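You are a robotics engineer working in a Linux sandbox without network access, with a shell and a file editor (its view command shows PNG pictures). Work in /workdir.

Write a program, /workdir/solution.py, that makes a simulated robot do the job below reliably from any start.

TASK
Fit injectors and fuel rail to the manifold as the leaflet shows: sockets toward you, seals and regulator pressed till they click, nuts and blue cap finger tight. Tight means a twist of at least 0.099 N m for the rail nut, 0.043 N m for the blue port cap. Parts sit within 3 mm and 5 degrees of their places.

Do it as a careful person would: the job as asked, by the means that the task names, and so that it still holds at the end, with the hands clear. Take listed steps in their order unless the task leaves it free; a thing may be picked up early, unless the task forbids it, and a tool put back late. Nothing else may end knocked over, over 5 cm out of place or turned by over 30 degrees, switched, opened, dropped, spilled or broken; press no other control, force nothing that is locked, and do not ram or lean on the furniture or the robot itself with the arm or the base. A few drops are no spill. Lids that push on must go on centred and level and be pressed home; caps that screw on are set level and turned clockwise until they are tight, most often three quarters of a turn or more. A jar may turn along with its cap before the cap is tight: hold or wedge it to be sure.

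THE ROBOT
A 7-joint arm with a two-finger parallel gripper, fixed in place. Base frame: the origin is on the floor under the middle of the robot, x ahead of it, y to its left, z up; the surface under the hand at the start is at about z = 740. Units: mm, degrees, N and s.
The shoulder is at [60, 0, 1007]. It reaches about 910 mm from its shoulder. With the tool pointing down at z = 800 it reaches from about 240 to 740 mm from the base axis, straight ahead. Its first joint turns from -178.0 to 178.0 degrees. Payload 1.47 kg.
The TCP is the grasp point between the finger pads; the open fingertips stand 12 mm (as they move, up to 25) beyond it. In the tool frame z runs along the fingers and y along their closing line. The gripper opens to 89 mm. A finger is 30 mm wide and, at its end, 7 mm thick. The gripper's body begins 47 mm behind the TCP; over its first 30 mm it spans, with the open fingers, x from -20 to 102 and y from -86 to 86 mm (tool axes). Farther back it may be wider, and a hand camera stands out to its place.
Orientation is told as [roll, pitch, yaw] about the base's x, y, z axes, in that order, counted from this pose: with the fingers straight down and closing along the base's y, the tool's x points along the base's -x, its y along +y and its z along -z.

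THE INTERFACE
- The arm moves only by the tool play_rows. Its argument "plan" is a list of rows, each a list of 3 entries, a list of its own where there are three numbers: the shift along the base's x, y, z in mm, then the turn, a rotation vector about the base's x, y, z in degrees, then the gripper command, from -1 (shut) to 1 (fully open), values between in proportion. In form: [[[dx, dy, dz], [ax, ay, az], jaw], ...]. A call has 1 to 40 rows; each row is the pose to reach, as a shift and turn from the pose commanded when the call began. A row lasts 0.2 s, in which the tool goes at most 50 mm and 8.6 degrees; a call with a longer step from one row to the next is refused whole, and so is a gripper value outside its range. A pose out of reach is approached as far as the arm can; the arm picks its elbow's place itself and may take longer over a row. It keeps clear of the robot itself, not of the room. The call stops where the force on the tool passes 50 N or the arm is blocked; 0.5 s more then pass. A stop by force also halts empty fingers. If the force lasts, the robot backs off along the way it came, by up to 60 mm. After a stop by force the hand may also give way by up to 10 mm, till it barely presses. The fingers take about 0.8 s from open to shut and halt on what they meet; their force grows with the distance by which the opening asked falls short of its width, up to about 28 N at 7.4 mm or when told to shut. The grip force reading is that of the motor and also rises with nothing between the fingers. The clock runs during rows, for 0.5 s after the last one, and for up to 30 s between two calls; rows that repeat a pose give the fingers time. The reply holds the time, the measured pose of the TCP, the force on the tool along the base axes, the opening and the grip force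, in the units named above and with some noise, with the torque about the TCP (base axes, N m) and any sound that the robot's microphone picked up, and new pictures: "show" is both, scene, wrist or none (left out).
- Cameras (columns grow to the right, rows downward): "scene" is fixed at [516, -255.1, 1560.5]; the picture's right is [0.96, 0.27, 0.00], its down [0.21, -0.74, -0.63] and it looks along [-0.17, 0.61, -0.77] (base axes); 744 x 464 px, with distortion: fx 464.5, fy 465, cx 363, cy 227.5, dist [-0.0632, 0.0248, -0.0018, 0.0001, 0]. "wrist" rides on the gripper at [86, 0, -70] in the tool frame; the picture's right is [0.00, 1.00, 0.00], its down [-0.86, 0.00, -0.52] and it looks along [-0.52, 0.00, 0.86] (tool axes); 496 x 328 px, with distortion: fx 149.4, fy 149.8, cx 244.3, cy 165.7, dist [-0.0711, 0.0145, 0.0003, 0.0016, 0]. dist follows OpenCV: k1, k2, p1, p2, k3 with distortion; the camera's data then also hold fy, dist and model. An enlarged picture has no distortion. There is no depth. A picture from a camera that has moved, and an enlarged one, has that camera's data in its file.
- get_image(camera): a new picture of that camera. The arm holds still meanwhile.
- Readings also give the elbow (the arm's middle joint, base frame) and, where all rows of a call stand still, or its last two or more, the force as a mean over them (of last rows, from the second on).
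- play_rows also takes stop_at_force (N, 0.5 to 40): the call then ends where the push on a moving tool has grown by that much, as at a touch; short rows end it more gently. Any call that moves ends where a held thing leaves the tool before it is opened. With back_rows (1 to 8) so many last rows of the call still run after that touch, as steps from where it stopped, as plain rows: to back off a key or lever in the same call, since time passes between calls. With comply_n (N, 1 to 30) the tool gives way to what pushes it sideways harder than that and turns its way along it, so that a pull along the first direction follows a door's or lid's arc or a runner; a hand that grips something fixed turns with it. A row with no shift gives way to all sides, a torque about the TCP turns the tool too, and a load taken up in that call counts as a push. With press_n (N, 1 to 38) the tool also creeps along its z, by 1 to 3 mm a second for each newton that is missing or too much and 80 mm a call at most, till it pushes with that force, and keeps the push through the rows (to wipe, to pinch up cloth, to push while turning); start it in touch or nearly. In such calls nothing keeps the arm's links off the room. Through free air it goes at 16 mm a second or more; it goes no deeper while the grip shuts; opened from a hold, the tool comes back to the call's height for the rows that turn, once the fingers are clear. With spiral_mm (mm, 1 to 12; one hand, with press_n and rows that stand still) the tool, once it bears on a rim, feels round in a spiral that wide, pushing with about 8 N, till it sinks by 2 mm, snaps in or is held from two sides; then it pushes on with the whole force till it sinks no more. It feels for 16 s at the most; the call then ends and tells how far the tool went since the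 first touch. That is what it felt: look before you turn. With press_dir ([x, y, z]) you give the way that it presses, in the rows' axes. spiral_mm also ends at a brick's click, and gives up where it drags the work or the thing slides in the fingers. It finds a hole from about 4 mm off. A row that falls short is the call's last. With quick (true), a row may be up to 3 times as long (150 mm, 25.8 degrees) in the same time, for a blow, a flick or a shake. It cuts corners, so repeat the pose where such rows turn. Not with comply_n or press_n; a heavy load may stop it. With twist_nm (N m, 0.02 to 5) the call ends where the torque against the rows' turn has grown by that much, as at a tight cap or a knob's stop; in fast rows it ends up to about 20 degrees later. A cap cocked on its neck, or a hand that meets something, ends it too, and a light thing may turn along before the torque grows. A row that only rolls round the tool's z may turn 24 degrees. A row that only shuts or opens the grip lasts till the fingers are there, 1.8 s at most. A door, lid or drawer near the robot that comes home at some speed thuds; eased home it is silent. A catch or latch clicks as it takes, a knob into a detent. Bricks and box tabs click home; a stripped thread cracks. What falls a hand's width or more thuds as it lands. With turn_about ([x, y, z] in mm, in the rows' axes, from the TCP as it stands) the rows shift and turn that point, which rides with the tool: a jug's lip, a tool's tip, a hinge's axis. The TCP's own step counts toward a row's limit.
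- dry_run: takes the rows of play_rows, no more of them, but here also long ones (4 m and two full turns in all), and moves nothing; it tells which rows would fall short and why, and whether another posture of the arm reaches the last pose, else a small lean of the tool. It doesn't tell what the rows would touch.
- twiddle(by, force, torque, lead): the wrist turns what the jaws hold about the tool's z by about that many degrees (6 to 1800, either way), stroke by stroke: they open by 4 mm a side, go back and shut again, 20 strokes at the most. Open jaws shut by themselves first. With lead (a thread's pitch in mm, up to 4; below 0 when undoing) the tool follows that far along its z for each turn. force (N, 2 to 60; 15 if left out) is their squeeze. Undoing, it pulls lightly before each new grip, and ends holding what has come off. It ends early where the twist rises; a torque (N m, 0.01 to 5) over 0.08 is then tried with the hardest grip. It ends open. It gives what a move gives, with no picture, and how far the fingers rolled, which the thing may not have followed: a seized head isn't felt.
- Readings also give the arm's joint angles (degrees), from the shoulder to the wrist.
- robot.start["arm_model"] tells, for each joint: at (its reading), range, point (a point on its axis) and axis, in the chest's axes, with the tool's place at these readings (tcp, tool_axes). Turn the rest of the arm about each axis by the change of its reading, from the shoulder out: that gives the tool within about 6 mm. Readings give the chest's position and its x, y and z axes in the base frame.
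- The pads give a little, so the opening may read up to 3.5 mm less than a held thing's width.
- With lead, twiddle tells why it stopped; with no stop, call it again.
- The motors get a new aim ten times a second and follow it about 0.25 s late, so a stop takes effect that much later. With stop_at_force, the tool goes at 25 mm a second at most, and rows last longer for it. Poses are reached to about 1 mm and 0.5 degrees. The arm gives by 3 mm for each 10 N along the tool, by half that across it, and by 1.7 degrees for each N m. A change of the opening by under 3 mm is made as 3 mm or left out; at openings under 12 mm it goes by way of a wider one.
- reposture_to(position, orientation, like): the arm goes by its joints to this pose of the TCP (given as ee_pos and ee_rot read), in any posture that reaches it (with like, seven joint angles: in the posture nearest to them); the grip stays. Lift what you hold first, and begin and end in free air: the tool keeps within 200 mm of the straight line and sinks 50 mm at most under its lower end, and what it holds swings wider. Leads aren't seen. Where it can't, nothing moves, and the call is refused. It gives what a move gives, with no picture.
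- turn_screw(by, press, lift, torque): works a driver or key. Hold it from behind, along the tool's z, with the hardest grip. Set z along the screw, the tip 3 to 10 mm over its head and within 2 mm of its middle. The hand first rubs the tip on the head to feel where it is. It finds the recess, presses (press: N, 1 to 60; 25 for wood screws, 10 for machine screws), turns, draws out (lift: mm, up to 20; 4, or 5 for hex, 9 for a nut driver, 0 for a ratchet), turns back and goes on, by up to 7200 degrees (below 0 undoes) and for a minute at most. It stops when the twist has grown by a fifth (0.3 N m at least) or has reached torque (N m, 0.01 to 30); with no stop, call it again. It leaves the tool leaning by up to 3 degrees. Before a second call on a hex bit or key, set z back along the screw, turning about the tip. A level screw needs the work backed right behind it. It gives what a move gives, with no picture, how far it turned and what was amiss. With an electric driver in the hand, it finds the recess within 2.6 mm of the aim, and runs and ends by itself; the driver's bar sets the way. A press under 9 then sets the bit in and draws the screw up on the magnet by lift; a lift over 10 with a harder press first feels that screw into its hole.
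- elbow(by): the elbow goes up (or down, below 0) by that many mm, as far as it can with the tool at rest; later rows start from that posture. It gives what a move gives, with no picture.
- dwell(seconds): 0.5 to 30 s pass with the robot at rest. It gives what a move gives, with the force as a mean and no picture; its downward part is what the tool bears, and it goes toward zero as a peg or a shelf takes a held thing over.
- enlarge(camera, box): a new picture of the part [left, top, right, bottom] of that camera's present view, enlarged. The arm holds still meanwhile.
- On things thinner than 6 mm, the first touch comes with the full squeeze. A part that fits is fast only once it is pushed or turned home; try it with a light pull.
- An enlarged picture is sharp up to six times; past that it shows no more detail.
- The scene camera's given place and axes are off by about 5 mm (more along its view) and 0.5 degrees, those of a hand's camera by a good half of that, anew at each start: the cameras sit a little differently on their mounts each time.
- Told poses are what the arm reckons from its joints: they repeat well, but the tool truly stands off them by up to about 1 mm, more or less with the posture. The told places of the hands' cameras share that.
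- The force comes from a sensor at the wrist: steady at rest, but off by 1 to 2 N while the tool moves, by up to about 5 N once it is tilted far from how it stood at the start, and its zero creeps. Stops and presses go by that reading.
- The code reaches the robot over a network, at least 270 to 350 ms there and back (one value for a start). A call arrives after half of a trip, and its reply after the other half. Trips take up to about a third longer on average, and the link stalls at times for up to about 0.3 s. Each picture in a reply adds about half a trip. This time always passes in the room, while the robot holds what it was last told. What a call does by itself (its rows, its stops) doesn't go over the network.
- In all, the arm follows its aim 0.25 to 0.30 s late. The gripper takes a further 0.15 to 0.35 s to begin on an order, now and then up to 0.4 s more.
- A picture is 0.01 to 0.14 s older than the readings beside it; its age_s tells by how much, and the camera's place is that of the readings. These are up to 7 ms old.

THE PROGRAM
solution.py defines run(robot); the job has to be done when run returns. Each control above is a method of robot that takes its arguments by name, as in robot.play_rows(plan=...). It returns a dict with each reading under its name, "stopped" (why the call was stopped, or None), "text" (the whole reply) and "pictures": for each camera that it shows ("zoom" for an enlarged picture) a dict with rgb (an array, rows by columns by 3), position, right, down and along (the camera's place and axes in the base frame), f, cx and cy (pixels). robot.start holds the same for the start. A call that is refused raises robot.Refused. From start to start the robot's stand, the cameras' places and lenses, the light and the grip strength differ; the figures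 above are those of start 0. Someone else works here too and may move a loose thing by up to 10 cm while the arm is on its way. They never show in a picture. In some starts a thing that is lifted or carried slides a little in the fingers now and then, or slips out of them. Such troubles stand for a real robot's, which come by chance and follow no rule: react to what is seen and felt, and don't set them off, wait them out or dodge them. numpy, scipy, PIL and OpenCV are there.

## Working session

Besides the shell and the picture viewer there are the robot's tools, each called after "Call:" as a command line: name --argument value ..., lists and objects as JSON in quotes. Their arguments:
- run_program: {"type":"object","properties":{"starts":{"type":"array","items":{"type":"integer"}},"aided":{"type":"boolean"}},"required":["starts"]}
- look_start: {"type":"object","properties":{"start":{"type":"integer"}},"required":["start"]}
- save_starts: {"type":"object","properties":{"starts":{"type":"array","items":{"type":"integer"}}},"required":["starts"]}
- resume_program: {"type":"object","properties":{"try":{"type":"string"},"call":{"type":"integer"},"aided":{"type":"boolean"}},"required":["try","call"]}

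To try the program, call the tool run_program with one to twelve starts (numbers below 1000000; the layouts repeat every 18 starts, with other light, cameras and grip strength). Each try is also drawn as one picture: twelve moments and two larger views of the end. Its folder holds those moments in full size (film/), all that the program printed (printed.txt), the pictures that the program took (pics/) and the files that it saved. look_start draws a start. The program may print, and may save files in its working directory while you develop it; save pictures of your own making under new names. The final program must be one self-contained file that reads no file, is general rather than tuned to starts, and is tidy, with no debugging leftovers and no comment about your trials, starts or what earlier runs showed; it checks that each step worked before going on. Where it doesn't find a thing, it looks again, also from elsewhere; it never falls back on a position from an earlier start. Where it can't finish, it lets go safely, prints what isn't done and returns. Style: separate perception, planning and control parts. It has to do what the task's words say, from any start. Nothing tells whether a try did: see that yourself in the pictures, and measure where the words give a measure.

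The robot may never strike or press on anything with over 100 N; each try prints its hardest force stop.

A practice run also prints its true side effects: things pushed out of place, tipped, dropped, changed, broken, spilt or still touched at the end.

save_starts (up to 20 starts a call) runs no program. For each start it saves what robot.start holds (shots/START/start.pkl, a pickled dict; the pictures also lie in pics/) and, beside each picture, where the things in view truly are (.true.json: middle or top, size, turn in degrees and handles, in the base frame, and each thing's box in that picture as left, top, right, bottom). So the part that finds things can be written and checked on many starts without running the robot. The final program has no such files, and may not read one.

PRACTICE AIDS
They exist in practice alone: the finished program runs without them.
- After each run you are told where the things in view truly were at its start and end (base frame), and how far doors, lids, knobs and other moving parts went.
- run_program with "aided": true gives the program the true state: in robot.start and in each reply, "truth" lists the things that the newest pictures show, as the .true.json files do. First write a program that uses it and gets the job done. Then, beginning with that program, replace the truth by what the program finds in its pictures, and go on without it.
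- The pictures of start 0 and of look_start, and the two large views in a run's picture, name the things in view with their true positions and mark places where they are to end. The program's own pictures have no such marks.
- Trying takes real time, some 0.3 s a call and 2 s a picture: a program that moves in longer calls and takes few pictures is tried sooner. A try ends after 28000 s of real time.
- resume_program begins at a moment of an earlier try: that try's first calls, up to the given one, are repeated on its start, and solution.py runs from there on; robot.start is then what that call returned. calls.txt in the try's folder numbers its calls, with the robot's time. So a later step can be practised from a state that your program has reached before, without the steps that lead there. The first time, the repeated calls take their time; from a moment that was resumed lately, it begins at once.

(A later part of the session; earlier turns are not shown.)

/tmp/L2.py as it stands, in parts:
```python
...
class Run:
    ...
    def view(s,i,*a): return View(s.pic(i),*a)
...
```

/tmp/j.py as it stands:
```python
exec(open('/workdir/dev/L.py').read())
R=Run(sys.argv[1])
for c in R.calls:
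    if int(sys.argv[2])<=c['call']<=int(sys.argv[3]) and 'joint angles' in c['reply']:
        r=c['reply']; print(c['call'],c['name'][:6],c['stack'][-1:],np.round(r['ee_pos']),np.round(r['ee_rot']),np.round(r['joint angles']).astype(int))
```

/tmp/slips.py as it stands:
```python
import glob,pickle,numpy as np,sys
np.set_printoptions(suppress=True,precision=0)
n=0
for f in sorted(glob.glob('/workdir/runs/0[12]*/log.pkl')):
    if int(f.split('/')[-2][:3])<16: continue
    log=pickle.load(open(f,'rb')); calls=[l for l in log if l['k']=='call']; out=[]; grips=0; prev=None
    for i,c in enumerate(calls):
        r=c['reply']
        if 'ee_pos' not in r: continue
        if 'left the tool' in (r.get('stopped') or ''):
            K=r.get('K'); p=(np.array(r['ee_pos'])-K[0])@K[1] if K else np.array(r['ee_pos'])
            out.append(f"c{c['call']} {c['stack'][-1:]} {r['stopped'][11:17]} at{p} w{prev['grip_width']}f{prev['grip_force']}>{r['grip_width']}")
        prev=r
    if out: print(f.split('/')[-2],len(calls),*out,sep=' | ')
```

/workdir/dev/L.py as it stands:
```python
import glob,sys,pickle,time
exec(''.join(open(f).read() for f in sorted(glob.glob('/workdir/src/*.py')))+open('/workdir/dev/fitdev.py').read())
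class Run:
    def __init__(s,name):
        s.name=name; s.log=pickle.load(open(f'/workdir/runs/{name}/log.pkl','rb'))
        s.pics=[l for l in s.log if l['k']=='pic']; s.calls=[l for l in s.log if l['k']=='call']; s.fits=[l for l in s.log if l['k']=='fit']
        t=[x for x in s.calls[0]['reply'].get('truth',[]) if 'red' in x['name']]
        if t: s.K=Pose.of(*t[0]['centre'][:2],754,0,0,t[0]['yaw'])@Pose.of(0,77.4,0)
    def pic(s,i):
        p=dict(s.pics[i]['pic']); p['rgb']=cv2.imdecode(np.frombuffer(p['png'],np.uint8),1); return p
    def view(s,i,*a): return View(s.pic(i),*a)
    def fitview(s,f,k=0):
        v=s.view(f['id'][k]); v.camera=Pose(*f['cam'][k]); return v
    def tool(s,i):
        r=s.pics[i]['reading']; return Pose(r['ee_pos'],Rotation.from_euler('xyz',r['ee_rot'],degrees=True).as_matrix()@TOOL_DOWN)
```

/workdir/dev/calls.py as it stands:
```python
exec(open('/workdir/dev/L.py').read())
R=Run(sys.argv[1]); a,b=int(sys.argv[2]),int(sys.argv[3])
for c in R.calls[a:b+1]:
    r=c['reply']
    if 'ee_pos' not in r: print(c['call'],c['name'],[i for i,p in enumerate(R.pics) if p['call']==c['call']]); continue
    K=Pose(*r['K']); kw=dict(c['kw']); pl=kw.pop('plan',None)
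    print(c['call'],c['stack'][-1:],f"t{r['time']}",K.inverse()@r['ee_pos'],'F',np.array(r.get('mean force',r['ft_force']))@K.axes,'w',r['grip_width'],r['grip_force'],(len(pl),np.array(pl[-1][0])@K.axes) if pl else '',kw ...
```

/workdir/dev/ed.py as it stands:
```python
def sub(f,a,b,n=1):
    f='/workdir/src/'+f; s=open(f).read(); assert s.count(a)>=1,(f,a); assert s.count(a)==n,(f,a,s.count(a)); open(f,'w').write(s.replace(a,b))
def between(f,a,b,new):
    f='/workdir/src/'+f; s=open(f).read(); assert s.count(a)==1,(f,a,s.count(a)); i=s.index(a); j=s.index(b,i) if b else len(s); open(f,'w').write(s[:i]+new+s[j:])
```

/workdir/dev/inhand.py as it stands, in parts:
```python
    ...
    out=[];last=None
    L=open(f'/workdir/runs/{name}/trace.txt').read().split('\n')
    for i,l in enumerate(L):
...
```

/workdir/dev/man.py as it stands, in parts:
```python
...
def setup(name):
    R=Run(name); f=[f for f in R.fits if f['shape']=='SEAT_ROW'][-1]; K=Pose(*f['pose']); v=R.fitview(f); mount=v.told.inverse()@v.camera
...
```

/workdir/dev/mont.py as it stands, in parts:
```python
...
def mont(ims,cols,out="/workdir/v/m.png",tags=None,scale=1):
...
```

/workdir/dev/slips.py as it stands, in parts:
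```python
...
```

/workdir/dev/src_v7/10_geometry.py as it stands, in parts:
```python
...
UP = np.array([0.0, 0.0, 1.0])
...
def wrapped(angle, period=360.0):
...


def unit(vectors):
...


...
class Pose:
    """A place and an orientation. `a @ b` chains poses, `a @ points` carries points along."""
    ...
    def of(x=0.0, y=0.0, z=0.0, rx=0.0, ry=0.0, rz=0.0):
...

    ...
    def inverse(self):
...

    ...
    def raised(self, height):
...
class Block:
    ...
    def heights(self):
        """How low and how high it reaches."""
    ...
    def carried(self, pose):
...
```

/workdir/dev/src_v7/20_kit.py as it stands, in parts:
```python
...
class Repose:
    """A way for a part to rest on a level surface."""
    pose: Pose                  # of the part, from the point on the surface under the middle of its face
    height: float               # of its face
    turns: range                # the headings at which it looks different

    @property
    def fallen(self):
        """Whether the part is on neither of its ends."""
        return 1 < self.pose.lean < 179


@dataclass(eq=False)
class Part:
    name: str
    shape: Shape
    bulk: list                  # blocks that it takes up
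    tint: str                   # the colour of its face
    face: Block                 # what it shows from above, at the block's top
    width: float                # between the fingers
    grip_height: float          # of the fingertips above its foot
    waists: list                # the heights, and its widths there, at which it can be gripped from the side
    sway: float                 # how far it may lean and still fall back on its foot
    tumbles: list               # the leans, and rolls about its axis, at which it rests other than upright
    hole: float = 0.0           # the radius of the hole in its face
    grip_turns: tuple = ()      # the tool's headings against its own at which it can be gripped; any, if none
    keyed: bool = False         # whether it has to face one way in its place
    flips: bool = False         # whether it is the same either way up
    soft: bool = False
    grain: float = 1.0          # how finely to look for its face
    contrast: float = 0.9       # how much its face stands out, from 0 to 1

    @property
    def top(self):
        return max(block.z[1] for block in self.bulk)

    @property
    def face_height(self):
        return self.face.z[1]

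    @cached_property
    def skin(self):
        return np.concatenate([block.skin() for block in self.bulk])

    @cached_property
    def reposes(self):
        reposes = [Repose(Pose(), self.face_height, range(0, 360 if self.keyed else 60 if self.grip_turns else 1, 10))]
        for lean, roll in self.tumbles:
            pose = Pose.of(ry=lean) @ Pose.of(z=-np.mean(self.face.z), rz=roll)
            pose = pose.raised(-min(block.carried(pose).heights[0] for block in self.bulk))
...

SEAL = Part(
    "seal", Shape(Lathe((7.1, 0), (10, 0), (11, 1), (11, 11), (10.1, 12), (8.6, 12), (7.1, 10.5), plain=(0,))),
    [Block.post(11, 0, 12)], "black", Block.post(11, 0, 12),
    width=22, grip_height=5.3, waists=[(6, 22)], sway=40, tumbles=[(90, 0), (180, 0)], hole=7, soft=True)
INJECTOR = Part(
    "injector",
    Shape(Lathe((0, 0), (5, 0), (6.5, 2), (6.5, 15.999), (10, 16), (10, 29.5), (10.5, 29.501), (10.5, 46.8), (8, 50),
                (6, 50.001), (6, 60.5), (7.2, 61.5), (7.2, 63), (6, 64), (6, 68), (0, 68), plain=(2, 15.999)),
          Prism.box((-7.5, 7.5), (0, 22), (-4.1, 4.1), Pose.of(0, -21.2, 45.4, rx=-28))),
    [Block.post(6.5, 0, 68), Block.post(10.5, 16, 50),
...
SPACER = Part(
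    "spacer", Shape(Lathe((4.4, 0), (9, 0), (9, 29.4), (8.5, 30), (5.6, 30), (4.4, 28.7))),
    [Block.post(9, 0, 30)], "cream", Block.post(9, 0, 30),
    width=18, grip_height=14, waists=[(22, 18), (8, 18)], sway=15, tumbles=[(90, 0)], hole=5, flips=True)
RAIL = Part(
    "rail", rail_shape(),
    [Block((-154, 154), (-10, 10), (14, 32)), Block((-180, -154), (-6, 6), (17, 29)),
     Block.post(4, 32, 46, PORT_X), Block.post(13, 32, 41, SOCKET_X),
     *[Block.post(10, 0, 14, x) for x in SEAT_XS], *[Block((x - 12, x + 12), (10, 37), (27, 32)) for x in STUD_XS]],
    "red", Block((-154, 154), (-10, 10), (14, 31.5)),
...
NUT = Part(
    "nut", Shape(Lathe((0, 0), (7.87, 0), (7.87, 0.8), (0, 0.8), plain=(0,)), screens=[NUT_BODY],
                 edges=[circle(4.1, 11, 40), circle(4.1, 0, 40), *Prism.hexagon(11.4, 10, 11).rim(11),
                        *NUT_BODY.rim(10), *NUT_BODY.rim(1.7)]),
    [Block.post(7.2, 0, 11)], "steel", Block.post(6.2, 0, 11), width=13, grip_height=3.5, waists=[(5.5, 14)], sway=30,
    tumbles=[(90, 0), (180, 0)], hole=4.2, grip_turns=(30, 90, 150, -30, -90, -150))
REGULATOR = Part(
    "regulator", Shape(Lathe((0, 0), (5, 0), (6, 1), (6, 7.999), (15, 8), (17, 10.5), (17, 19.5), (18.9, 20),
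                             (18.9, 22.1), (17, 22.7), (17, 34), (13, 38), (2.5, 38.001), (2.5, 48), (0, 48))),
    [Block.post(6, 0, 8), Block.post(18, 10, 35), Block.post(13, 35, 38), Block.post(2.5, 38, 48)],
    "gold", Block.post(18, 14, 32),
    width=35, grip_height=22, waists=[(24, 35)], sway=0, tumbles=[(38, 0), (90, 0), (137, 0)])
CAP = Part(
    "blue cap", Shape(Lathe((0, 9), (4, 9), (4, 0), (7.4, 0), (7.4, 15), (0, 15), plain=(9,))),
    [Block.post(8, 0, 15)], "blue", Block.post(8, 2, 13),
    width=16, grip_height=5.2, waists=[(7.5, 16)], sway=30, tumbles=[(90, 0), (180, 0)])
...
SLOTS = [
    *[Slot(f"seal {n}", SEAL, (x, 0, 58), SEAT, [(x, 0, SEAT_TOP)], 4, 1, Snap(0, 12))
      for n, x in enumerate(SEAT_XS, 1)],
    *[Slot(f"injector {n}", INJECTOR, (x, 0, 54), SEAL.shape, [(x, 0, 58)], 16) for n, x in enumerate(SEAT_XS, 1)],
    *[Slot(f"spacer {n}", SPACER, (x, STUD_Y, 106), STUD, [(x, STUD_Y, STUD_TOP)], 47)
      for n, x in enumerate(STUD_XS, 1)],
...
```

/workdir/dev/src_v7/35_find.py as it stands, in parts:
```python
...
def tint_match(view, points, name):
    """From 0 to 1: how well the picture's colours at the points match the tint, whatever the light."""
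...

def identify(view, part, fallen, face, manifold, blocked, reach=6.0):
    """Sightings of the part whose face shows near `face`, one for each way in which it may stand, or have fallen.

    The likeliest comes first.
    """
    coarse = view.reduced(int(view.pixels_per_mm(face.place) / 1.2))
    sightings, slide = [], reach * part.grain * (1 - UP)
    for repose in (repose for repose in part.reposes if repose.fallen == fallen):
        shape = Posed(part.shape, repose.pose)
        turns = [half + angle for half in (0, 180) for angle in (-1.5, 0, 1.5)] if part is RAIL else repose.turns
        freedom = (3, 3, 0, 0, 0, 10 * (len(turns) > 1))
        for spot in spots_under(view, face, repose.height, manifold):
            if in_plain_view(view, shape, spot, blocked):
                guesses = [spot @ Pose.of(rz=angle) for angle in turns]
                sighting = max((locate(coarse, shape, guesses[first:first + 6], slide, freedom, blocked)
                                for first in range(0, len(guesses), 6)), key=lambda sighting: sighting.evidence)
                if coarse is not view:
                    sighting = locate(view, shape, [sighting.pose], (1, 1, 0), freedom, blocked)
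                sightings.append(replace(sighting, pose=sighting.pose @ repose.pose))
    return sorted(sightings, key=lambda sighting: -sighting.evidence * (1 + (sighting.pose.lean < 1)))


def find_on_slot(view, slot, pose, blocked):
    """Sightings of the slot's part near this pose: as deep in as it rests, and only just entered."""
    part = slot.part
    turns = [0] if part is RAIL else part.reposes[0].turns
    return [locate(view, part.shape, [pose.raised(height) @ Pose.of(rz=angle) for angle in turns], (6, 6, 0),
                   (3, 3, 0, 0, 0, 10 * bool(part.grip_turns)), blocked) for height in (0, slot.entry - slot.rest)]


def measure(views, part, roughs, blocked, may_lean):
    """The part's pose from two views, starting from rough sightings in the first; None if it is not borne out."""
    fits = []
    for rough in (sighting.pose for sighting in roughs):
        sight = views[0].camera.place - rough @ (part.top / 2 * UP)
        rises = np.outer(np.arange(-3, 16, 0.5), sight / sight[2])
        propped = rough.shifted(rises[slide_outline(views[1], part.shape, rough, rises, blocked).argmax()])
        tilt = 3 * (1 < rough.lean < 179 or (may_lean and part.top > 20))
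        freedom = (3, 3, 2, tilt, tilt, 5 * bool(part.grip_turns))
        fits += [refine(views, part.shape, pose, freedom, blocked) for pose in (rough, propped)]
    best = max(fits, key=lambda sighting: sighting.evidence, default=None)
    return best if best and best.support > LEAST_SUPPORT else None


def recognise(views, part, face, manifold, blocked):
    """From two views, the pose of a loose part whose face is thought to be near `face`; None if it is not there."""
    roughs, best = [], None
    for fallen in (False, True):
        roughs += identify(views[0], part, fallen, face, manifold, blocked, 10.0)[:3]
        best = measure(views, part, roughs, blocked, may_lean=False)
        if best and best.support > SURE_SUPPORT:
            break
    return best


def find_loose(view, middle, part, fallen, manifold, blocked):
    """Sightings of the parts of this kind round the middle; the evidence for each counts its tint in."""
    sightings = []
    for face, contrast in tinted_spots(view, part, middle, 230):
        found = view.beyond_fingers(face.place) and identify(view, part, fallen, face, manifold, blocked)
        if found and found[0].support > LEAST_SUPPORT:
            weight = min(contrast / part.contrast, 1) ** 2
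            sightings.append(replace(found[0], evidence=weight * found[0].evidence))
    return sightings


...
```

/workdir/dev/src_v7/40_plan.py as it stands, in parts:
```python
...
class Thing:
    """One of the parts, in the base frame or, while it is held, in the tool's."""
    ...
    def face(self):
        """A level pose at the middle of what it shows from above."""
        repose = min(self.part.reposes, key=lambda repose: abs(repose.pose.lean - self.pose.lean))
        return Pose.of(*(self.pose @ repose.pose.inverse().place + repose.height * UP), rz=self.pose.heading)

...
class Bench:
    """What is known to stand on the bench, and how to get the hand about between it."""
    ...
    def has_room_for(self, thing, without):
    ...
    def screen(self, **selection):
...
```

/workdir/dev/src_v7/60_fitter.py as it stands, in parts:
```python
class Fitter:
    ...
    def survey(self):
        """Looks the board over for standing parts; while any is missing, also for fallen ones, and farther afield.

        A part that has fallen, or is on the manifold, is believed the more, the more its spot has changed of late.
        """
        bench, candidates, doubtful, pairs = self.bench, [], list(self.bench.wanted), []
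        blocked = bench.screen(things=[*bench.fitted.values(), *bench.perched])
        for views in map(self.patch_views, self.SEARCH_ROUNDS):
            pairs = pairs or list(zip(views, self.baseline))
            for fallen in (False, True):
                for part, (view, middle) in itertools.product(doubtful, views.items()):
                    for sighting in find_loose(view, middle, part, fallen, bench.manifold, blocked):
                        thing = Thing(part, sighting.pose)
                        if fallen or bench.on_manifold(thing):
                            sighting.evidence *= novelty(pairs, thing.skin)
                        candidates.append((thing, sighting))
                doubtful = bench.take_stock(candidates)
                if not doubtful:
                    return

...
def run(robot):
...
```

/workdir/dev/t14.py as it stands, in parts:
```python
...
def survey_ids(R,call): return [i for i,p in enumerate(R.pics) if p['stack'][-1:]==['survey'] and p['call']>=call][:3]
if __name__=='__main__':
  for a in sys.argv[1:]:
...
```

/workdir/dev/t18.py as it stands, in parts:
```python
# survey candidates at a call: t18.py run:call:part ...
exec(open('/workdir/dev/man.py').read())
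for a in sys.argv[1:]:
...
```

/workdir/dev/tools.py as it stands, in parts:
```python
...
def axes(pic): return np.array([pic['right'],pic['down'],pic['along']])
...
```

```bash
cd /workdir; for s in 52 53 54 55 56 57 58 59; do echo "== $s: $(grep DROPPED runs/028_start$s/trace.txt | sed -E 's/^\[([0-9]+) [0-9]+s\] *DROPPED ([a-z]+).*/\1:\2/' | tr '\n' ' ') natural: $(grep '!!' runs/028_start$s/trace.txt | grep -c 'left the tool') $(tail -1 runs/028_start$s/trace.txt)"; done; python dev/slips.py 028; head -60 runs/028_start52/trace.txt | tail -48 | grep -v patch_v | cut -c1-170 | head -32
```

```text
== 52: 56:seal  natural: 4 [498 1530s] real 2561 s
== 53: 247:injector 301:injector 696:regulator  natural: 0 [776 2170s] real 4206 s
== 54: 93:seal 207:seal 535:rail  natural: 2 [980 3086s] real 4457 s
== 55: 93:seal 282:injector 462:spacer 653:regulator 782:blue  natural: 2 [821 2356s] real 4069 s
== 56: 215:injector 531:nut 675:blue  natural: 1 [711 2121s] real 3768 s
== 57: 56:seal 353:spacer 416:spacer 552:nut  natural: 0 [915 2987s] real 5017 s
== 58: 132:seal 190:seal  natural: 0 [573 1682s] real 2710 s
== 59: 166:seal 309:injector 468:nut 565:regulator  natural: 0 [646 1819s] real 3223 s
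028_start52 132 ['set_in', 'lower'] [-125.    1.  109.] -> [-126.    2.  103.] stopped in row 3: 4 w 18.9 (seaP 129
028_start52 240 ['pick_up', 'grasp'] [-206.    0.   30.] -> [-206.    0.   29.] stopped in row 1: 1 w 34.4 (seaP 129
028_start52 241 ['pick_up', 'grasp'] [-206.    0.   29.] -> [-205.    0.   29.] stopped in row 4: 4 w 20.8 (seaP 129
028_start52 278 ['set_in', 'lower'] [-126.    0.  109.] -> [-126.    1.   98.] stopped in row 4: 4 w 18.9 (seaP 275
028_start54 129 ['pick_up', 'rescue', 'grasp'] [-179.   37.   29.] -> [-180.   36.   49.] stopped in row 5: 5 w 13.3 (seaP 91
028_start54 153 ['pick_up', 'rescue', 'grasp'] [-177.   37.   28.] -> [-177.   37.   28.] stopped in row 1: 1 w 35.2 (seaP 91
028_start55 114 ['pick_up', 'rescue', 'grasp'] [-180.   30.   30.] -> [-180.   30.   29.] stopped in row 1: 1 w 26.1 (seaP 91
028_start55 120 ['rescue', 'put_down', 'lower'] [-374. -102.   38.] -> [-374. -101.   12.] stopped in row 16 24 w 16.8 (seaP 116
028_start56 572 ['rescue', 'put_down', 'lower'] [182.   9.  48.] -> [-323.  -99.  120.] stopped in row 31 36 w 14.8 (nutP 571
[56 146s]  lower (P[-125.87   -0.25   58.54]h-120.0l0.0,3,9.00) RAISED Mishap a move was stopped: dev drop
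[56 146s] set_in (seal 1) RAISED Mishap a move was stopped: dev drop
[57 146s]  still_holds () -> False seaP[ 0.55  0.03 31.19]h-180.0l179.7 w17.6 f0.0 J[ 60  34 -10  87   7  59  39]
[57 146s]  note_loss () -> None 
[58 148s] empty_hand () -> None 
[64 160s] survey () -> None rai[ -1 -91 23] inj[-264 -50  34] inj[-264 100  34] reg[262 75 24] spa[205 50 15] inj[-264  0  34] spa[205 100 15] sea[-207  50  6] sea[-207  
[68 196s]  examine (seaP[-125.87   -0.25   58.54]h-0.0l0.0,ndarray) -> None 
[72 203s]  examine (seaP[-125.87   -0.25   58.54]h-0.0l0.0,ndarray) -> None 
[76 212s]  examine (seaP[-125.87   -0.25   58.54]h-0.0l0.0,ndarray) -> None 
[76 212s] inspect (seal 1) RAISED Mishap seal 1 does not sit in its place
[77 214s] empty_hand () -> None 
[83 227s] survey () -> None rai[ 0 -91 23] inj[-264 100  34] inj[-264 -50  34] reg[262 75 24] spa[205 50 15] inj[-264  0  34] spa[205 100 15] sea[-207  50  6] sea[-207  0
[87 261s] measure_slot (seal 1) -> P[-126.01   -0.27   57.88]h-0.0l0.0 
[92 270s]   examine (seaP[-130.66    1.34   61.  ]h-0.0l0.0,ndarray) -> None 
[96 278s]   examine (seaP[-130.66    1.34   61.  ]h-0.0l0.0,ndarray) -> None 
[96 278s]  track_down (seaP[-130.66    1.34   61.  ]h-0.0l0.0,G(p0,w22/34)) RAISED Mishap the seal is not where it was seen
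[96 278s] pick_up (seal 1) RAISED Mishap the seal is not where it was seen
[97 281s] empty_hand () -> None 
[117 354s] survey () -> None rai[ 0 -91 23] inj[-264 -50  34] reg[262 75 24] inj[-264 100  34] spa[205 50 15] inj[-264  0  34] spa[205 100 15] sea[-207  50  6] inj[-264  
[121 374s] measure_slot (seal 1) -> P[-125.87   -0.28   57.57]h-0.0l0.0 
[125 383s]   examine (seaP[-206.62    0.02    0.  ]h-0.0l0.0,ndarray) -> seaP[-206.85    0.1    -0.49]h-0.0l0.0 
[125 383s]  track_down (seaP[-206.85    0.1    -0.49]h-0.0l0.0,G(p0,w22/34)) -> None 
[129 394s]  grasp (seaP[-206.85    0.1    -0.49]h-0.0l0.0,G(p0,w22/34)) -> None seaP[-0.35  0.01 31.11]h179.9l179.9 w18.9 f2.5 J[ 53  47   7  76  -6  58 -58]
[129 394s] pick_up (seal 1) -> None 
[131 400s]   still_holds () -> True seaP[-0.35  0.12 30.65]h179.9l179.9 w18.9 f2.5 J[ 62  36 -15  86  10  60  46]
[132 403s]   !! play_rows [] stopped in row 3: the held thing left the tool; the commanded pose is now the measured one
[132 403s]  lower (P[-125.87   -0.28   58.57]h-120.0l0.0,3,9.00) RAISED Mishap a move was stopped: stopped in row 3: the held thing left the tool; the commanded pose is n
[132 403s] set_in (seal 1) RAISED Mishap a move was stopped: stopped in row 3: the held thing left the tool; the commanded pose is now the me
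[133 403s]  still_holds () -> True seaP[-0.35  0.12 26.16]h179.9l179.9 w21.6 f9.8 J[ 62  36 -14  86  10  59  46]
[136 410s]    still_holds () -> True seaP[-0.35  0.32 26.41]h179.9l179.9 w22.1 f10.7 J[ 52  46   8  76  -6  58 -58]
[138 416s]   lower (P[-206.85    0.1    -0.49]h-0.0l0.0,16.00) -> 0.51 
[141 421s]  put_down () -> None 
```

```bash
cd /workdir; python dev/story.py 028_start52 56 80 | cut -c1-150; python dev/story.py 028_start58 188 300 | sed -E 's/ -> None//; s/\(\) //' | cut -c1-150 | head -8;  python dev/story.py 028_start57 440 700 | sed -E 's/ -> None//; s/\(\) //' | grep -v ^....rescue | cut -c1-190 | head -30; python - <<'E'
exec(open('/workdir/dev/L.py').read())
ims=[];tags=[]
for n,call,k,st in (('52',65,0,'examine'),('52',65,1,'examine'),('52',65,2,'examine'),('58',191,2,'survey'),('58',191,0,'examine'),('57',553,0,'survey')):
    R=Run('028_start'+n); i=[i for i,p in enumerate(R.pics) if p['call']>=call and st in p['stack']][k]
    ims.append(np.clip((R.pic(i)['rgb']/255.)**.6*270,0,255).astype(np.uint8)); tags.append(f'{n} {i}')
mont(ims,3,tags=tags)
E
```

```text
56 DROPPED seal [-132 -4 111]h70l179
57 still_holds () -> False sea[0 0 31]h-180l179 w17 f0
64 survey rai[ -1 -91 23] TRUE sea(-126,1,67)t64y-88
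68 examine (sea[-125 -0 58]h-0l0) -> None
72 examine (sea[-125 -0 58]h-0l0) -> None
76 examine (sea[-125 -0 58]h-0l0) -> None
76 inspect (seal 1) ! seal 1 does not sit in its place
188 grasp (sea[-206 99 -0]h0l0,G(p0,w22/34)) sea[-0 -0 31]h-179l179 w18 f2
190 DROPPED seal [-155 84 144]h170l180
191 still_holds -> False sea[-0 -0 31]h-179l179 w17 f0
198 survey sea[-235 36 11]l90 TRUE sea(-239,37,12)t123y-102
207 examine (sea[-229 35 11]h178l90)
211 examine (sea[-229 35 11]h178l90)
215 examine (sea[-229 35 11]h178l90)
215 track_down (sea[-229 35 11]h178l90,None) ! the seal is not where it was seen
448 examine (spa[184 90 0]h-0l0) -> spa[184 91 0]h-0l0
452 grasp (spa[184 91 0]h-0l0,G(p0,w18/30)) spa[-0 -0 39]h15l179 w18 f27
459 lower ([83 26 105]h45l0,47,9) -> 0
465 examine (spa[83 26 105]h-0l0) -> spa[84 26 106]h0l0
484 examine (rai[0 -91 0]h0l0) -> rai[0 -90 -0]h-0l0
488 grasp (rai[0 -90 -0]h-0l0,G(p0,w20/32)) rai[-0 0 37]h-179l179 w20 f27
496 lower ([0 0 108]h-0l0,17,9) -> -0
502 examine (rai[0 0 108]h-0l0) -> rai[0 0 108]h-0l0
517 examine (nut[207 -50 0]h127l0) -> nut[206 -50 -0]h-180l0
521 grasp (nut[206 -50 -0]h-180l0,G(p0,w13/25)) nut[0 0 28]h-150l179 w12 f27
528 lower ([-83 26 147]h-105l0,4,9) -> 0
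536 !! twiddle [] the twist at the wrist rose to the torque asked for
536 screw_home (nut 1)
546 examine (nut[206 -0 0]h-69l0) -> nut[206 -0 -0]h-60l0
550 grasp (nut[206 -0 -0]h-60l0,G(p0,w13/25)) nut[-0 -0 28]h90l179 w12 f28
552 DROPPED nut [197 1 135]h33l180
552 still_holds -> False nut[-0 -0 28]h90l179 w0 f21
573 survey nut[166 44 6] TRUE nut(166,45,6)t90y35
582 examine (nut[165 44 0]h4l0) -> nut[170 56 29]h105l87
587 grasp (nut[170 56 29]h105l87,G(p0,w14/20)) ! the fingers missed the nut
608 survey nut[-107 -255 -7]l90 TRUE nut(166,45,6)t90y35
617 examine (nut[-103 -251 -6]h-144l90)
621 examine (nut[-103 -251 -6]h-144l90)
625 examine (nut[-103 -251 -6]h-144l90)
625 track_down (nut[-103 -251 -6]h-144l90,None) ! the nut is not where it was seen
646 survey nut[166 44 6] TRUE nut(166,45,6)t90y35
654 examine (nut[165 44 0]h-0l0) -> nut[169 58 13]h175l87
659 grasp (nut[169 58 13]h175l87,G(p0,w13/19)) ! the fingers missed the nut
680 survey nut[-108 -30 59]l90 TRUE nut(165,44,6)t90y34
689 examine (nut[-108 -24 59]h-92l90) -> nut[-100 -37 58]h71l86
```

View /workdir/v/m.png

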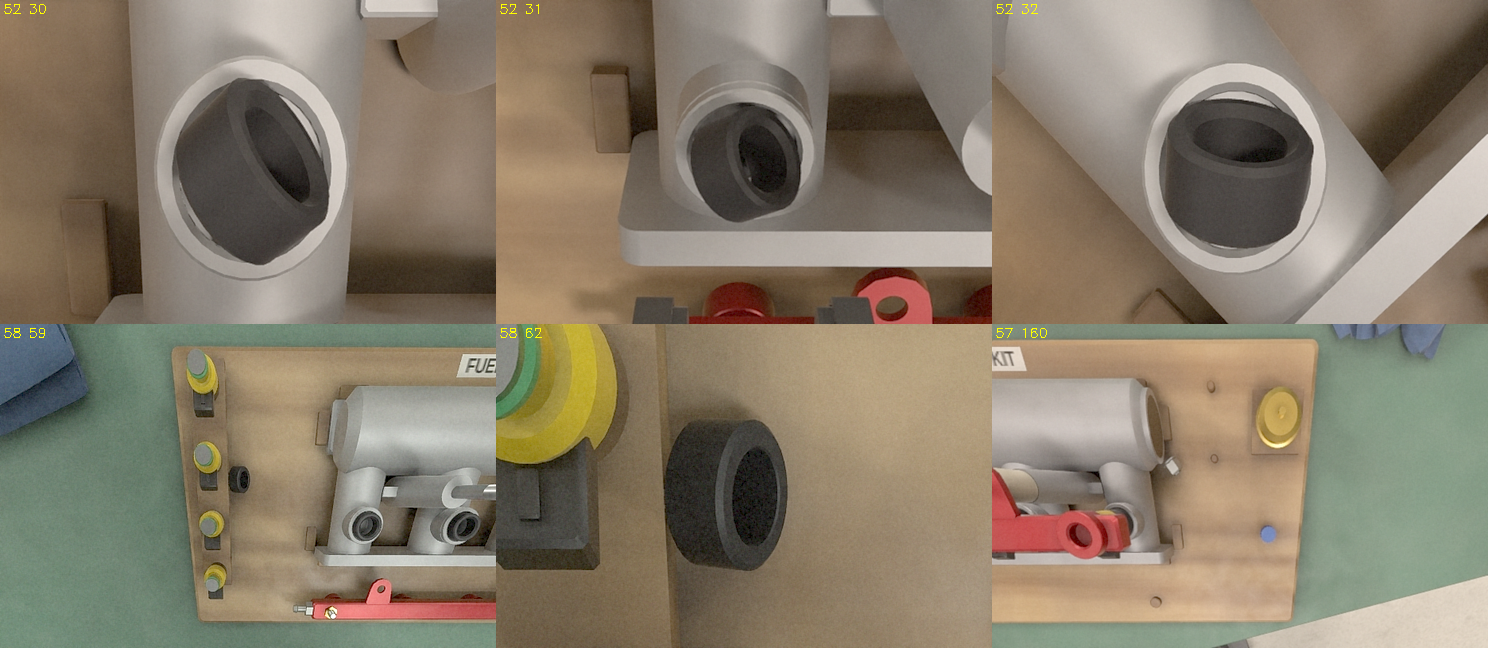

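```bash
cd /workdir; grep '!!' runs/028_start57/trace.txt | grep -v "snap\|thud\|twiddle" | cut -c1-200; python - <<'E'
exec(open('/workdir/dev/L.py').read())
R=Run('028_start57'); last=None
for c in R.calls:
    ys=[round(wrapped(x['yaw']+61)) for x in c['reply'].get('truth') or [] if 'yellow' in x['name'] and x['centre'][2]>835 and 'yaw' in x]
    m=max(map(abs,ys),default=None)
    if m is not None and (last is None or m>last): print(c['call'],c['stack'][-2:],ys); last=m
E
python dev/story.py 028_start57 690 915 | grep grasp | cut -c1-150; python dev/story.py 028_start54 95 200 | sed -E 's/ -> None//; s/\(\) //' | cut -c1-150; python dev/story.py 028_start55 105 130 | sed -E 's/ -> None//; s/\(\) //' | cut -c1-150;  python dev/story.py 028_start56 540 600 | sed -E 's/ -> None//; s/\(\) //' | cut -c1-150
```

```text
[778 2373s]    !! play_rows [] stopped in row 13: the force on the tool passed its limit at 50 N (the readings are from after the stop); the commanded pose is now the measured one
236 ['set_in', 'lower'] [0]
273 [] [0, -1]
692 ['rescue', 'grasp'] [-8, -1, 0, 0]
847 ['rescue', 'grasp'] [-8, -1, 0, 9]
692 grasp (nut[-100 -37 58]h71l86,G(p30,w14/26)) ! the fingers met something over the nut
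727 grasp (nut[-98 -37 58]h110l86,G(p20,w14/26)) ! the fingers missed the nut
814 grasp (nut[-142 -37 59]h150l86,G(p0,w14/26)) ! the fingers missed the nut
849 grasp (nut[100 -37 58]h140l86,G(p20,w14/26)) ! the fingers missed the nut
913 grasp (nut[136 -37 59]h67l86,G(p0,w14/26)) ! the fingers missed the nut
115 survey sea[-162 39 6]l180 TRUE sea(-161,37,6)t0y152
124 examine (sea[-161 38 12]h180l180) -> sea[-161 38 -0]h180l0
129 !! play_rows [] stopped in row 5: the held thing left the tool; the commanded pose is now the measured one
130 grasp (sea[-161 38 -0]h180l0,G(p0,w20/26)) ! the seal does not come up with the hand
130 rescue (sea[-161 38 -0]h180l0) ! the seal does not come up with the hand
137 survey sea[-224 -35 6] sea[-169 38 6] TRUE sea(-162,37,6)t0y152 sea(-226,-36,6)t0y10 sea(-166,38,6)t0y151
146 examine (sea[-169 38 0]h-0l0)
150 examine (sea[-169 38 0]h-0l0) -> sea[-166 37 -0]h-0l0
153 !! play_rows [] stopped in row 1: the held thing left the tool; the commanded pose is now the measured one
155 grasp (sea[-166 37 -0]h-0l0,G(p0,w22/34)) sea[-9 0 28]h-179l180 w18 f3
159 lower ([-360 -110 -13]h-30l0,16) -> -2
162 put_down TRUE sea(-360,-111,-7)t0y122 sea(-226,-36,6)t0y10 sea(-360,-111,-8)t0y122
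166 examine (sea[-224 -34 0]h-0l0) -> sea[-224 -35 -0]h-0l0
170 grasp (sea[-224 -35 -0]h-0l0,G(p0,w22/34)) sea[-0 -0 30]h180l179 w18 f2
177 lower ([-41 -0 58]h-60l0,3,9) -> 0
183 examine (sea[-41 -0 58]h-0l0) -> sea[-41 -0 58]h-0l0
110 examine (sea[-165 30 0]h0l0) -> sea[-161 29 11]h-180l180
114 !! play_rows [] stopped in row 1: the held thing left the tool; the commanded pose is now the measured one
116 grasp (sea[-161 29 11]h-180l180,G(p0,w20/26)) sea[-17 0 17]h0l0 w16 f3
120 !! play_rows [] stopped in row 16: the held thing left the tool; the commanded pose is now the measured one
120 lower ([-359 -110 -0]h149l175,16) -> -6
123 put_down TRUE sea(-355,-112,-8)t180y-20 t-s(-547,237,-5)t0y15
128 examine (sea[-207 50 0]h0l0) -> sea[-206 50 -0]h0l0
547 examine (nut[179 8 0]h77l0) -> nut[179 8 -0]h129l0
550 grasp (nut[179 8 -0]h129l0,G(p20,w14/20)) ! the fingers met something over the nut
550 rescue (nut[179 8 -0]h129l0) ! the fingers met something over the nut
557 survey nut[179 9 6] TRUE nut(179,10,6)t0y9
566 examine (nut[179 9 0]h-56l0) -> nut[179 8 -1]h-51l0
571 grasp (nut[179 8 -1]h-51l0,G(p-30,w14/26)) nut[12 0 28]h63l150 w14 f27
572 lower ([-359 -110 -12]h90l0,16) ! a move was stopped: stopped in row 31: the held thing left the tool; the commanded pose is now the m
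572 put_down ! a move was stopped: stopped in row 31: the held thing left the tool; the commanded pose is now the m TRUE nut(179,10,7)t0y9 nut(179,9,2
572 rescue (nut[179 8 -1]h-51l0) ! a move was stopped: stopped in row 31: the held thing left the tool; the commanded pose is now the m
572 still_holds -> False nut[12 0 28]h63l150 w0 f20
579 survey nut[-268 -88 6]l180 TRUE nut(179,10,7)t0y9 nut(179,9,25)t0y9 nut(-268,-87,6)t0y-178
588 examine (nut[-268 -87 11]h-176l180) -> nut[-268 -88 -0]h-178l0
592 examine (nut[-268 -88 -0]h-178l0) -> nut[-268 -88 -0]h-178l0
596 grasp (nut[-268 -88 -0]h-178l0,G(p0,w13/25)) nut[-0 -0 28]h-90l179 w12 f28
```

```bash
cd /workdir; python dev/calls.py 028_start57 774 780 | cut -c1-170; python /tmp/j.py 028_start57 774 779; grep -E "^\[(76[0-9]|77[0-9]) " runs/028_start57/trace.txt | grep -v patch_v | cut -c1-160
```

```text
774 ['measure_slot'] t2363.7 [ 83.24  26.3  207.39] F [-0.49 -0.07 -1.08] w 26.1 0.1 (8, array([-0.25, 86.12,  0.02]))   
775 enlarge [262]
776 ['examine'] t2369.6 [619.64 -68.56 110.09] F [-0.69 -0.18 -0.95] w 26.1 0.0 (22, array([536.97, -94.09, -97.18]))   
777 enlarge [263]
778 ['examine'] t2373.4 [618.94  12.39 116.19] F [-17.83 -21.36   5.55] w 26.1 0.1 (14, array([ 0.05, 85.86,  3.42]))  stopped in row 13: the force on the tool pass 
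779 ['empty_hand'] t2374.7 [618.62  12.23 116.09] F [-3.43 -3.14  0.32] w 26.1 0.2 (2, array([0., 0., 0.]))   
780 ['patch_views'] t2379.0 [229.39 -60.7  259.59] F [-0.91 -0.64 -0.92] w 24.1 0.2 (17, array([-390.06,  -72.42,  144.42]))   
774 play_r ['measure_slot'] [573. 260. 961.] [   0.    0. -151.] [ 68  30 -52  90  24  72 -17]
776 play_r ['examine'] [ 749. -255.  864.] [   9.    8. -150.] [  1  59 -42  58  40  62 -66]
778 play_r ['examine'] [ 820. -215.  870.] [  20.   19. -145.] [  4  60 -38  60  45  44 -67]
779 play_r ['empty_hand'] [ 820. -215.  870.] [  20.   19. -146.] [  4  61 -38  60  45  44 -67]
[771 2339s] survey () -> None reg[262 75 24] blu[258 -15  8] nut[621 18 -7]l90
[775 2364s] measure_slot (nut 2) -> P[ 84.23  26.49 141.06]h-0.0l0.0 
[778 2373s]    !! play_rows [] stopped in row 13: the force on the tool passed its limit at 50 N (the readings are from after the stop); the commanded pose is n
[778 2373s]   examine (nutP[621.76  12.29  -6.8 ]h95.6l90.0,ndarray) RAISED Mishap a move was stopped: stopped in row 13: the force on the tool passed its limit
[778 2373s]  track_down (nutP[621.76  12.29  -6.8 ]h95.6l90.0,None) RAISED Mishap a move was stopped: stopped in row 13: the force on the tool passed its limit 
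[778 2373s] pick_up (nut 2) RAISED Mishap a move was stopped: stopped in row 13: the force on the tool passed its limit at 50 N (the readings 
[779 2375s] empty_hand () -> None 
```

```bash
cd /workdir; cat > /tmp/e.py <<'E'
import sys; sys.path.insert(0,'/workdir/dev')
from ed import *
between('20_kit.py','''
    @property
    def fallen(self):''','''

@dataclass(eq=False)
class Part''','')
between('20_kit.py','''    @cached_property
    def reposes(self):''','''

SEAL = Part(''','''    @property
    def turns(self):
        """The headings at which it looks different on its foot."""
        return range(0, 360 if self.keyed else 60 if self.grip_turns else 1, 10)

    def repose(self, lean, roll=0):
        if lean == 0:
            return Repose(Pose(), self.face_height, self.turns)
        pose = Pose.of(ry=lean) @ Pose.of(z=-np.mean(self.face.z), rz=roll)
        pose = pose.raised(-min(block.carried(pose).heights[0] for block in self.bulk))
        turns = self.turns if lean == 180 else range(0, 180 if self.flips and lean == 90 else 360, 10)
        return Repose(pose, (pose @ (np.mean(self.face.z) * UP))[2] + self.width / 4, turns)

    @cached_property
    def standing(self):
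        return [self.repose(lean) for lean, _ in [(0, 0), *self.tumbles] if lean % 180 == 0]

    @cached_property
    def fallen(self):
        return [self.repose(lean, roll) for lean, roll in self.tumbles if lean % 180]

    @cached_property
    def propped(self):
        """Ways in which it may lean on something else."""
        return [] if self.keyed else [self.repose(lean) for lean in (30, 60, 120, 150) if lean < 90 or not self.flips]
''')
sub('35_find.py','''def identify(view, part, fallen, face, manifold, blocked, reach=6.0):
    """Sightings of the part whose face shows near `face`, one for each way in which it may stand, or have fallen.

    The likeliest comes first.
    """''','''def identify(view, part, reposes, face, manifold, blocked, reach=6.0):
    """Sightings of the part whose face shows near `face`, one for each of the reposes, the likeliest first."""''')
sub('35_find.py','for repose in (repose for repose in part.reposes if repose.fallen == fallen):','for repose in reposes:')
sub('35_find.py','part.reposes[0].turns','part.turns')
sub('35_find.py','''    for fallen in (False, True):
        roughs += identify(views[0], part, fallen, face''','''    for reposes in (part.standing, part.fallen, part.propped):
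        roughs += identify(views[0], part, reposes, face''')
sub('35_find.py','''def find_loose(view, middle, part, fallen, manifold, blocked):''','''def find_loose(view, middle, part, reposes, manifold, blocked):''')
sub('35_find.py','identify(view, part, fallen, face, manifold, blocked)','identify(view, part, reposes, face, manifold, blocked)')
sub('35_find.py','np.arange(-3, 16, 0.5)','np.arange(-8, 16, 0.5)')
sub('40_plan.py','''        repose = min(self.part.reposes, key=lambda repose: abs(repose.pose.lean - self.pose.lean))
''','''        repose = self.part.repose(0 if self.upright else self.pose.lean)
''')
sub('60_fitter.py','''                    for sighting in find_loose(view, middle, part, fallen, bench.manifold, blocked):
''','''                    reposes = part.fallen if fallen else part.standing
                    for sighting in find_loose(view, middle, part, reposes, bench.manifold, blocked):
''')
E
python /tmp/e.py; dev/build.sh final; grep -n "reposes" src/*.py | cut -c1-140; cat > dev/t19.py <<'E'
# close-look recognition on the odd examines of aided runs: t19.py k n run...
exec(open('/workdir/dev/man.py').read())
ORDER=[SEAL,INJECTOR,SPACER,RAIL,NUT,REGULATOR,CAP]; KEY={'sea':'seal','inj':'yellow','spa':'spacer','nut':'nut','reg':'regul','blu':'cap'}
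USUAL=np.array([(-264,-49+50*i) for i in range(4)]+[(-207,-49+50*i) for i in range(4)]+[(207,-49),(207,1),(205,50),(205,100),(258,-15),(262,75)])
def cases(name):
    R,K,mount,grey=setup(name); seen=set()
    for l in open(f'/workdir/runs/{name}/trace.txt'):
        m=re.match(r'\[(\d+) \d+s\] *examine \((\w+)P\[([^\]]*)\]h(\S+)l([\d.]+),ndarray\) -> (\w+)',l)
        if not m or m[2]=='rai': continue
        n=int(m[1]); p=np.array(m[3].split(),float); part=[q for q in ORDER if q.name[:3]==m[2]][0]; lean=float(m[5])
        if lean<1 and np.linalg.norm(USUAL-p[:2],axis=1).min()<4: continue
        if m[6]!='None' and any(np.linalg.norm(p-s.home)<4 for s in SLOTS if s.part is part): continue
        key=(m[2],*(p/12).round(),round(lean/30))
        if key in seen: continue
        seen.add(key); ids=[i for i,q in enumerate(R.pics) if n-2<=q['call']<=n]
        if len(ids)!=2: continue
        views=[R.view(i,mount,grey) for i in ids]
        # the point that both pictures are centred on
        rays=[(v.camera.place,v.camera.axes@unit(np.append((np.array(v.rgb.shape[1::-1])/2-v.centre)/v.focal,1))) for v in views]
        A=sum(np.eye(3)-np.outer(d,d) for o,d in rays); mid=np.linalg.solve(A,sum((np.eye(3)-np.outer(d,d))@o for o,d in rays))
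        if np.linalg.norm(mid-K@p)>part.top/2+6: mid=K@p+(part.top/2*UP if lean<20 else 0)
        T=[x for c in R.calls[max(n-25,0):n+1] for x in c['reply'].get('truth') or [] if KEY[m[2]] in x['name'] and 'centre' in x]
        T=[x for x in T if np.linalg.norm((x['centre']-mid)[:2])<20 and abs(x['centre'][2]-mid[2])<25][-1:]
        B=Bench(K); B.fitted={s:Thing(s.part,K@Pose(s.home),s) for s in SLOTS if ORDER.index(s.part)<ORDER.index(part)}
        face=Pose(mid+(part.face_height-part.top/2 if lean<20 else part.width/4)*UP,K.axes)
        yield f'{name[1:3]}/{name[-2:]}:{n}',part,views,face,K,B,T[0] if T else None
if __name__=='__main__':
  out=[]
  for name in sys.argv[1:]:
    for tag,part,views,face,K,B,T in cases(name):
        t=time.time(); s=recognise(views,part,face,K,B.screen()); th=Thing(part,s.pose) if s else None
        tint=max(tint_match(v,th.skin[None],part.tint).mean() for v in views) if s else 0
        err=np.linalg.norm(th.middle-T['centre']) if s and T else -1
        print(tag,part.name[:3],f"T{T.get('tilt')}" if T else 'x',(K.inverse()@face.place).round().astype(int),f"l{s.pose.lean:.0f} s{s.support:.2f} e{s.evidence:.0f} tint{tint:.2f} err{err:.0f} room{int(bool(B.has_room_for(th,None)))}" if s else None,f'{time.time()-t:.0f}s',flush=True)
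E
(timeout 570 python dev/t19.py 028_start52 028_start57 028_start58 028_start53 028_start55 028_start56 028_start59 > /tmp/a.txt 2>&1 & timeout 570 python dev/t19.py 027_start49 027_start50 027_start45 027_start44 027_start48 027_start46 > /tmp/b.txt 2>&1; wait); cat /tmp/a.txt /tmp/b.txt | sed -E 's/ +/ /g' | sort -k2,2 -k3,3 | cut -c1-90
```

```text
src/35_find.py:141:def identify(view, part, reposes, face, manifold, blocked, reach=6.0):
src/35_find.py:142:    """Sightings of the part whose face shows near `face`, one for each of the reposes, the likeliest first."""
src/35_find.py:145:    for repose in reposes:
src/35_find.py:185:    for reposes in (part.standing, part.fallen, part.propped):
src/35_find.py:186:        roughs += identify(views[0], part, reposes, face, manifold, blocked, 10.0)[:3]
src/35_find.py:193:def find_loose(view, middle, part, reposes, manifold, blocked):
src/35_find.py:197:        found = view.beyond_fingers(face.place) and identify(view, part, reposes, face, manifold, blocked)
src/60_fitter.py:117:                    reposes = part.fallen if fallen else part.standing
src/60_fitter.py:118:                    for sighting in find_loose(view, middle, part, reposes, bench.manifold, blocked):
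28/55:798 blu T0 [202 -11 15] l0 s0.38 e18 tint0.36 err0 room1 4s
28/56:691 blu T0 [245 -13 15] l0 s0.47 e36 tint0.37 err1 room1 3s
27/50:589 inj T0 [-159 -178 33] l0 s0.72 e400 tint0.33 err6 room1 1s
28/53:384 inj T0 [-241 -183 34] l0 s0.69 e363 tint0.33 err7 room1 1s
28/55:317 inj T0 [-191 -25 47] l0 s0.70 e375 tint0.33 err6 room1 2s
28/56:290 inj T0 [-362 -110 34] l0 s0.64 e340 tint0.30 err6 room1 1s
28/56:250 inj T73 [-226 -21 49] l72 s0.41 e132 tint0.30 err6 room1 8s
27/50:573 inj T90 [-224 -20 45] l92 s0.46 e192 tint0.21 err6 room1 8s
28/53:350 inj T90 [-181 17 21] l91 s0.41 e177 tint0.26 err6 room1 16s
28/53:367 inj T90 [-319 -183 9] None 11s
28/55:293 inj x [-127 -2 102] None 12s
28/56:226 inj x [-125 -2 102] None 10s
28/56:270 inj x [-224 -20 50] l72 s0.42 e164 tint0.26 err-1 room1 8s
27/46:477 nut T0 [-320 -188 2] l0 s0.87 e290 tint0.61 err1 room1 1s
27/49:474 nut T0 [175 -38 13] l0 s0.81 e254 tint0.41 err2 room1 1s
27/49:585 nut T0 [-241 -179 2] l0 s0.87 e280 tint0.64 err2 room1 1s
27/50:831 nut T0 [172 -35 14] l0 s0.72 e211 tint0.31 err1 room1 1s
28/55:611 nut T0 [214 -57 14] l0 s0.77 e237 tint0.33 err1 room1 1s
28/56:547 nut T0 [180 10 14] l0 s0.77 e239 tint0.30 err1 room1 1s
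28/56:588 nut T0 [-268 -86 11] l0 s0.87 e279 tint0.54 err2 room1 1s
28/56:592 nut T0 [-268 -87 11] l0 s0.86 e277 tint0.53 err2 room1 1s
28/59:484 nut T0 [195 -43 13] l0 s0.77 e240 tint0.31 err1 room1 1s
27/46:452 nut T90 [177 -89 14] None 5s
28/57:582 nut T90 [165 46 14] None 6s
27/48:472 nut x [ 84 28 161] None 0s
27/48:496 nut x [-25 20 53] l90 s0.67 e133 tint0.69 err-1 room1 4s
27/48:511 nut x [142 -30 51] l86 s0.40 e40 tint0.57 err-1 room1 8s
27/48:530 nut x [-25 16 53] l90 s0.50 e105 tint0.77 err-1 room1 9s
27/48:591 nut x [-30 -26 67] l88 s0.38 e39 tint0.61 err-1 room1 8s
27/48:615 nut x [25 20 47] l87 s0.59 e127 tint0.71 err-1 room0 9s
27/49:493 nut x [69 10 46] None 7s
27/50:909 nut x [144 -30 52] l88 s0.41 e45 tint0.55 err-1 room1 6s
27/50:930 nut x [-25 14 56] None 6s
28/57:617 nut x [-108 -253 -2] None 0s
28/57:689 nut x [-109 -29 67] l87 s0.36 e30 tint0.56 err-1 room1 7s
28/57:757 nut x [-100 -30 66] None 7s
28/57:809 nut x [-146 -30 49] l86 s0.38 e36 tint0.52 err-1 room1 8s
28/57:844 nut x [107 -29 66] l87 s0.40 e42 tint0.59 err-1 room1 7s
28/57:879 nut x [144 -30 52] l86 s0.35 e32 tint0.57 err-1 room1 5s
28/53:712 reg T0 [201 37 35] l0 s0.80 e393 tint0.74 err2 room1 1s
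28/55:733 reg T0 [-364 -109 21] l0 s0.76 e381 tint0.72 err1 room1 0s
28/59:581 reg T0 [188 28 32] l0 s0.85 e478 tint0.79 err2 room1 1s
28/55:717 reg T38 [-360 -106 22] l38 s0.84 e505 tint0.72 err1 room1 4s
28/55:702 reg T87 [298 195 17] l87 s0.61 e379 tint0.50 err1 room1 5s
27/46:531 reg x [135 4 178] None 1s
28/55:664 reg x [136 5 181] None 1s
27/44:176 sea T0 [-95 70 82] l0 s0.72 e293 tint0.66 err1 room1 0s
27/44:250 sea T0 [-104 70 82] l0 s0.75 e313 tint0.65 err1 room1 0s
27/46:141 sea T0 [-173 49 16] l0 s0.85 e358 tint0.44 err1 room1 1s
27/50:433 sea T0 [-241 -178 7] l0 s0.80 e353 tint0.51 err2 room1 0s
27/50:482 sea T0 [-221 -177 2] l0 s0.81 e358 tint0.55 err1 room1 0s
28/55:225 sea T0 [-360 -108 6] l0 s0.83 e367 tint0.53 err1 room1 0s
28/55:229 sea T0 [-368 -107 2] l0 s0.78 e336 tint0.54 err1 room1 0s
28/58:149 sea T0 [-186 50 16] l0 s0.84 e374 tint0.49 err1 room1 0s
28/58:460 sea T0 [51 1 60] l0 s0.71 e266 tint0.62 err1 room1 0s
28/59:183 sea T0 [-106 69 73] l0 s0.71 e287 tint0.56 err1 room1 0s
28/58:207 sea T123 [-235 37 18] l123 s0.68 e241 tint0.56 err2 room1 4s
28/58:394 sea T123 [-244 37 19] l123 s0.68 e245 tint0.57 err2 room1 4s
27/50:200 sea T180 [-360 -109 5] l0 s0.58 e198 tint0.54 err1 room1 4s
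27/50:204 sea T180 [-362 -116 0] l180 s0.76 e295 tint0.53 err1 room1 0s
27/50:232 sea T180 [-361 -108 6] l180 s0.73 e273 tint0.50 err1 room1 0s
27/50:328 sea T180 [-364 -106 0] l180 s0.68 e247 tint0.54 err1 room1 0s
28/55:110 sea T180 [-166 33 15] l180 s0.74 e268 tint0.61 err1 room1 1s
28/55:195 sea T180 [-360 -107 -3] l180 s0.76 e293 tint0.56 err1 room1 0s
28/52:430 sea T63 [-125 2 76] l63 s0.69 e259 tint0.67 err1 room0 5s
28/52:68 sea T64 [-126 2 74] l64 s0.52 e159 tint0.69 err1 room0 5s
28/52:92 sea T64 [-129 3 76] l63 s0.51 e157 tint0.69 err1 room0 5s
27/50:342 sea T85 [-361 -108 12] l152 s0.34 e38 tint0.50 err16 room1 4s
27/50:186 sea T90 [-183 34 19] l90 s0.47 e85 tint0.61 err1 room1 6s
27/50:218 sea T90 [-360 -109 18] l90 s0.67 e190 tint0.57 err2 room1 1s
27/50:379 sea T90 [-321 -188 18] None 4s
27/50:418 sea T90 [-304 -150 5] l90 s0.60 e156 tint0.55 err2 room1 1s
28/55:210 sea T90 [-361 -108 17] l90 s0.63 e180 tint0.58 err0 room1 1s
27/50:452 sea T94 [-240 -177 14] None 4s
27/44:213 sea x [-104 10 46] l90 s0.61 e135 tint0.18 err-1 room1 1s
27/44:290 sea x [-67 38 77] None 5s
27/44:327 sea x [66 38 74] None 5s
27/44:366 sea x [-109 38 76] None 7s
27/44:403 sea x [ 11 -15 20] None 7s
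27/44:472 sea x [139 4 59] None 6s
27/44:514 sea x [-58 -10 19] l91 s0.37 e42 tint0.60 err-1 room1 7s
27/50:365 sea x [-344 -104 2] l180 s0.73 e279 tint0.55 err-1 room1 0s
28/52:169 sea x [-103 3 49] l90 s0.68 e166 tint0.24 err-1 room0 2s
28/58:244 sea x [-102 4 49] l92 s0.62 e116 tint0.37 err-1 room0 2s
28/58:281 sea x [-64 8 21] None 2s
28/58:318 sea x [ 11 -15 20] None 5s
28/58:357 sea x [-109 -252 6] None 0s
28/58:497 sea x [102 5 50] l90 s0.48 e83 tint0.46 err-1 room0 7s
28/58:534 sea x [73 46 60] None 7s
28/58:571 sea x [-78 -24 20] None 0s
28/57:448 spa T0 [186 91 35] l0 s0.65 e223 tint0.69 err1 room1 0s
27/50:749 spa T180 [-159 -174 11] l0 s0.77 e296 tint0.73 err1 room1 0s
27/45:453 spa T27 [-66 32 78] None 1s
27/45:563 spa T27 [-57 41 73] l27 s0.65 e257 tint0.56 err2 room1 3s
27/50:734 spa T90 [195 37 34] l90 s0.72 e221 tint0.52 err1 room1 1s
27/45:330 spa x [-84 28 141] None 1s
27/45:393 spa x [ 243 -151 1] None 0s
27/45:430 spa x [-112 -252 3] None 0s
27/45:526 spa x [109 281 0] None 0s
27/45:744 spa x [ -50 -234 2] None 0s
27/45:783 spa x [ 1 112 31] l90 s0.42 e51 tint0.38 err-1 room1 2s
27/49:394 spa x [214 146 16] l0 s0.78 e350 tint0.59 err-1 room1 0s
27/50:710 spa x [ 84 28 140] None 1s
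```

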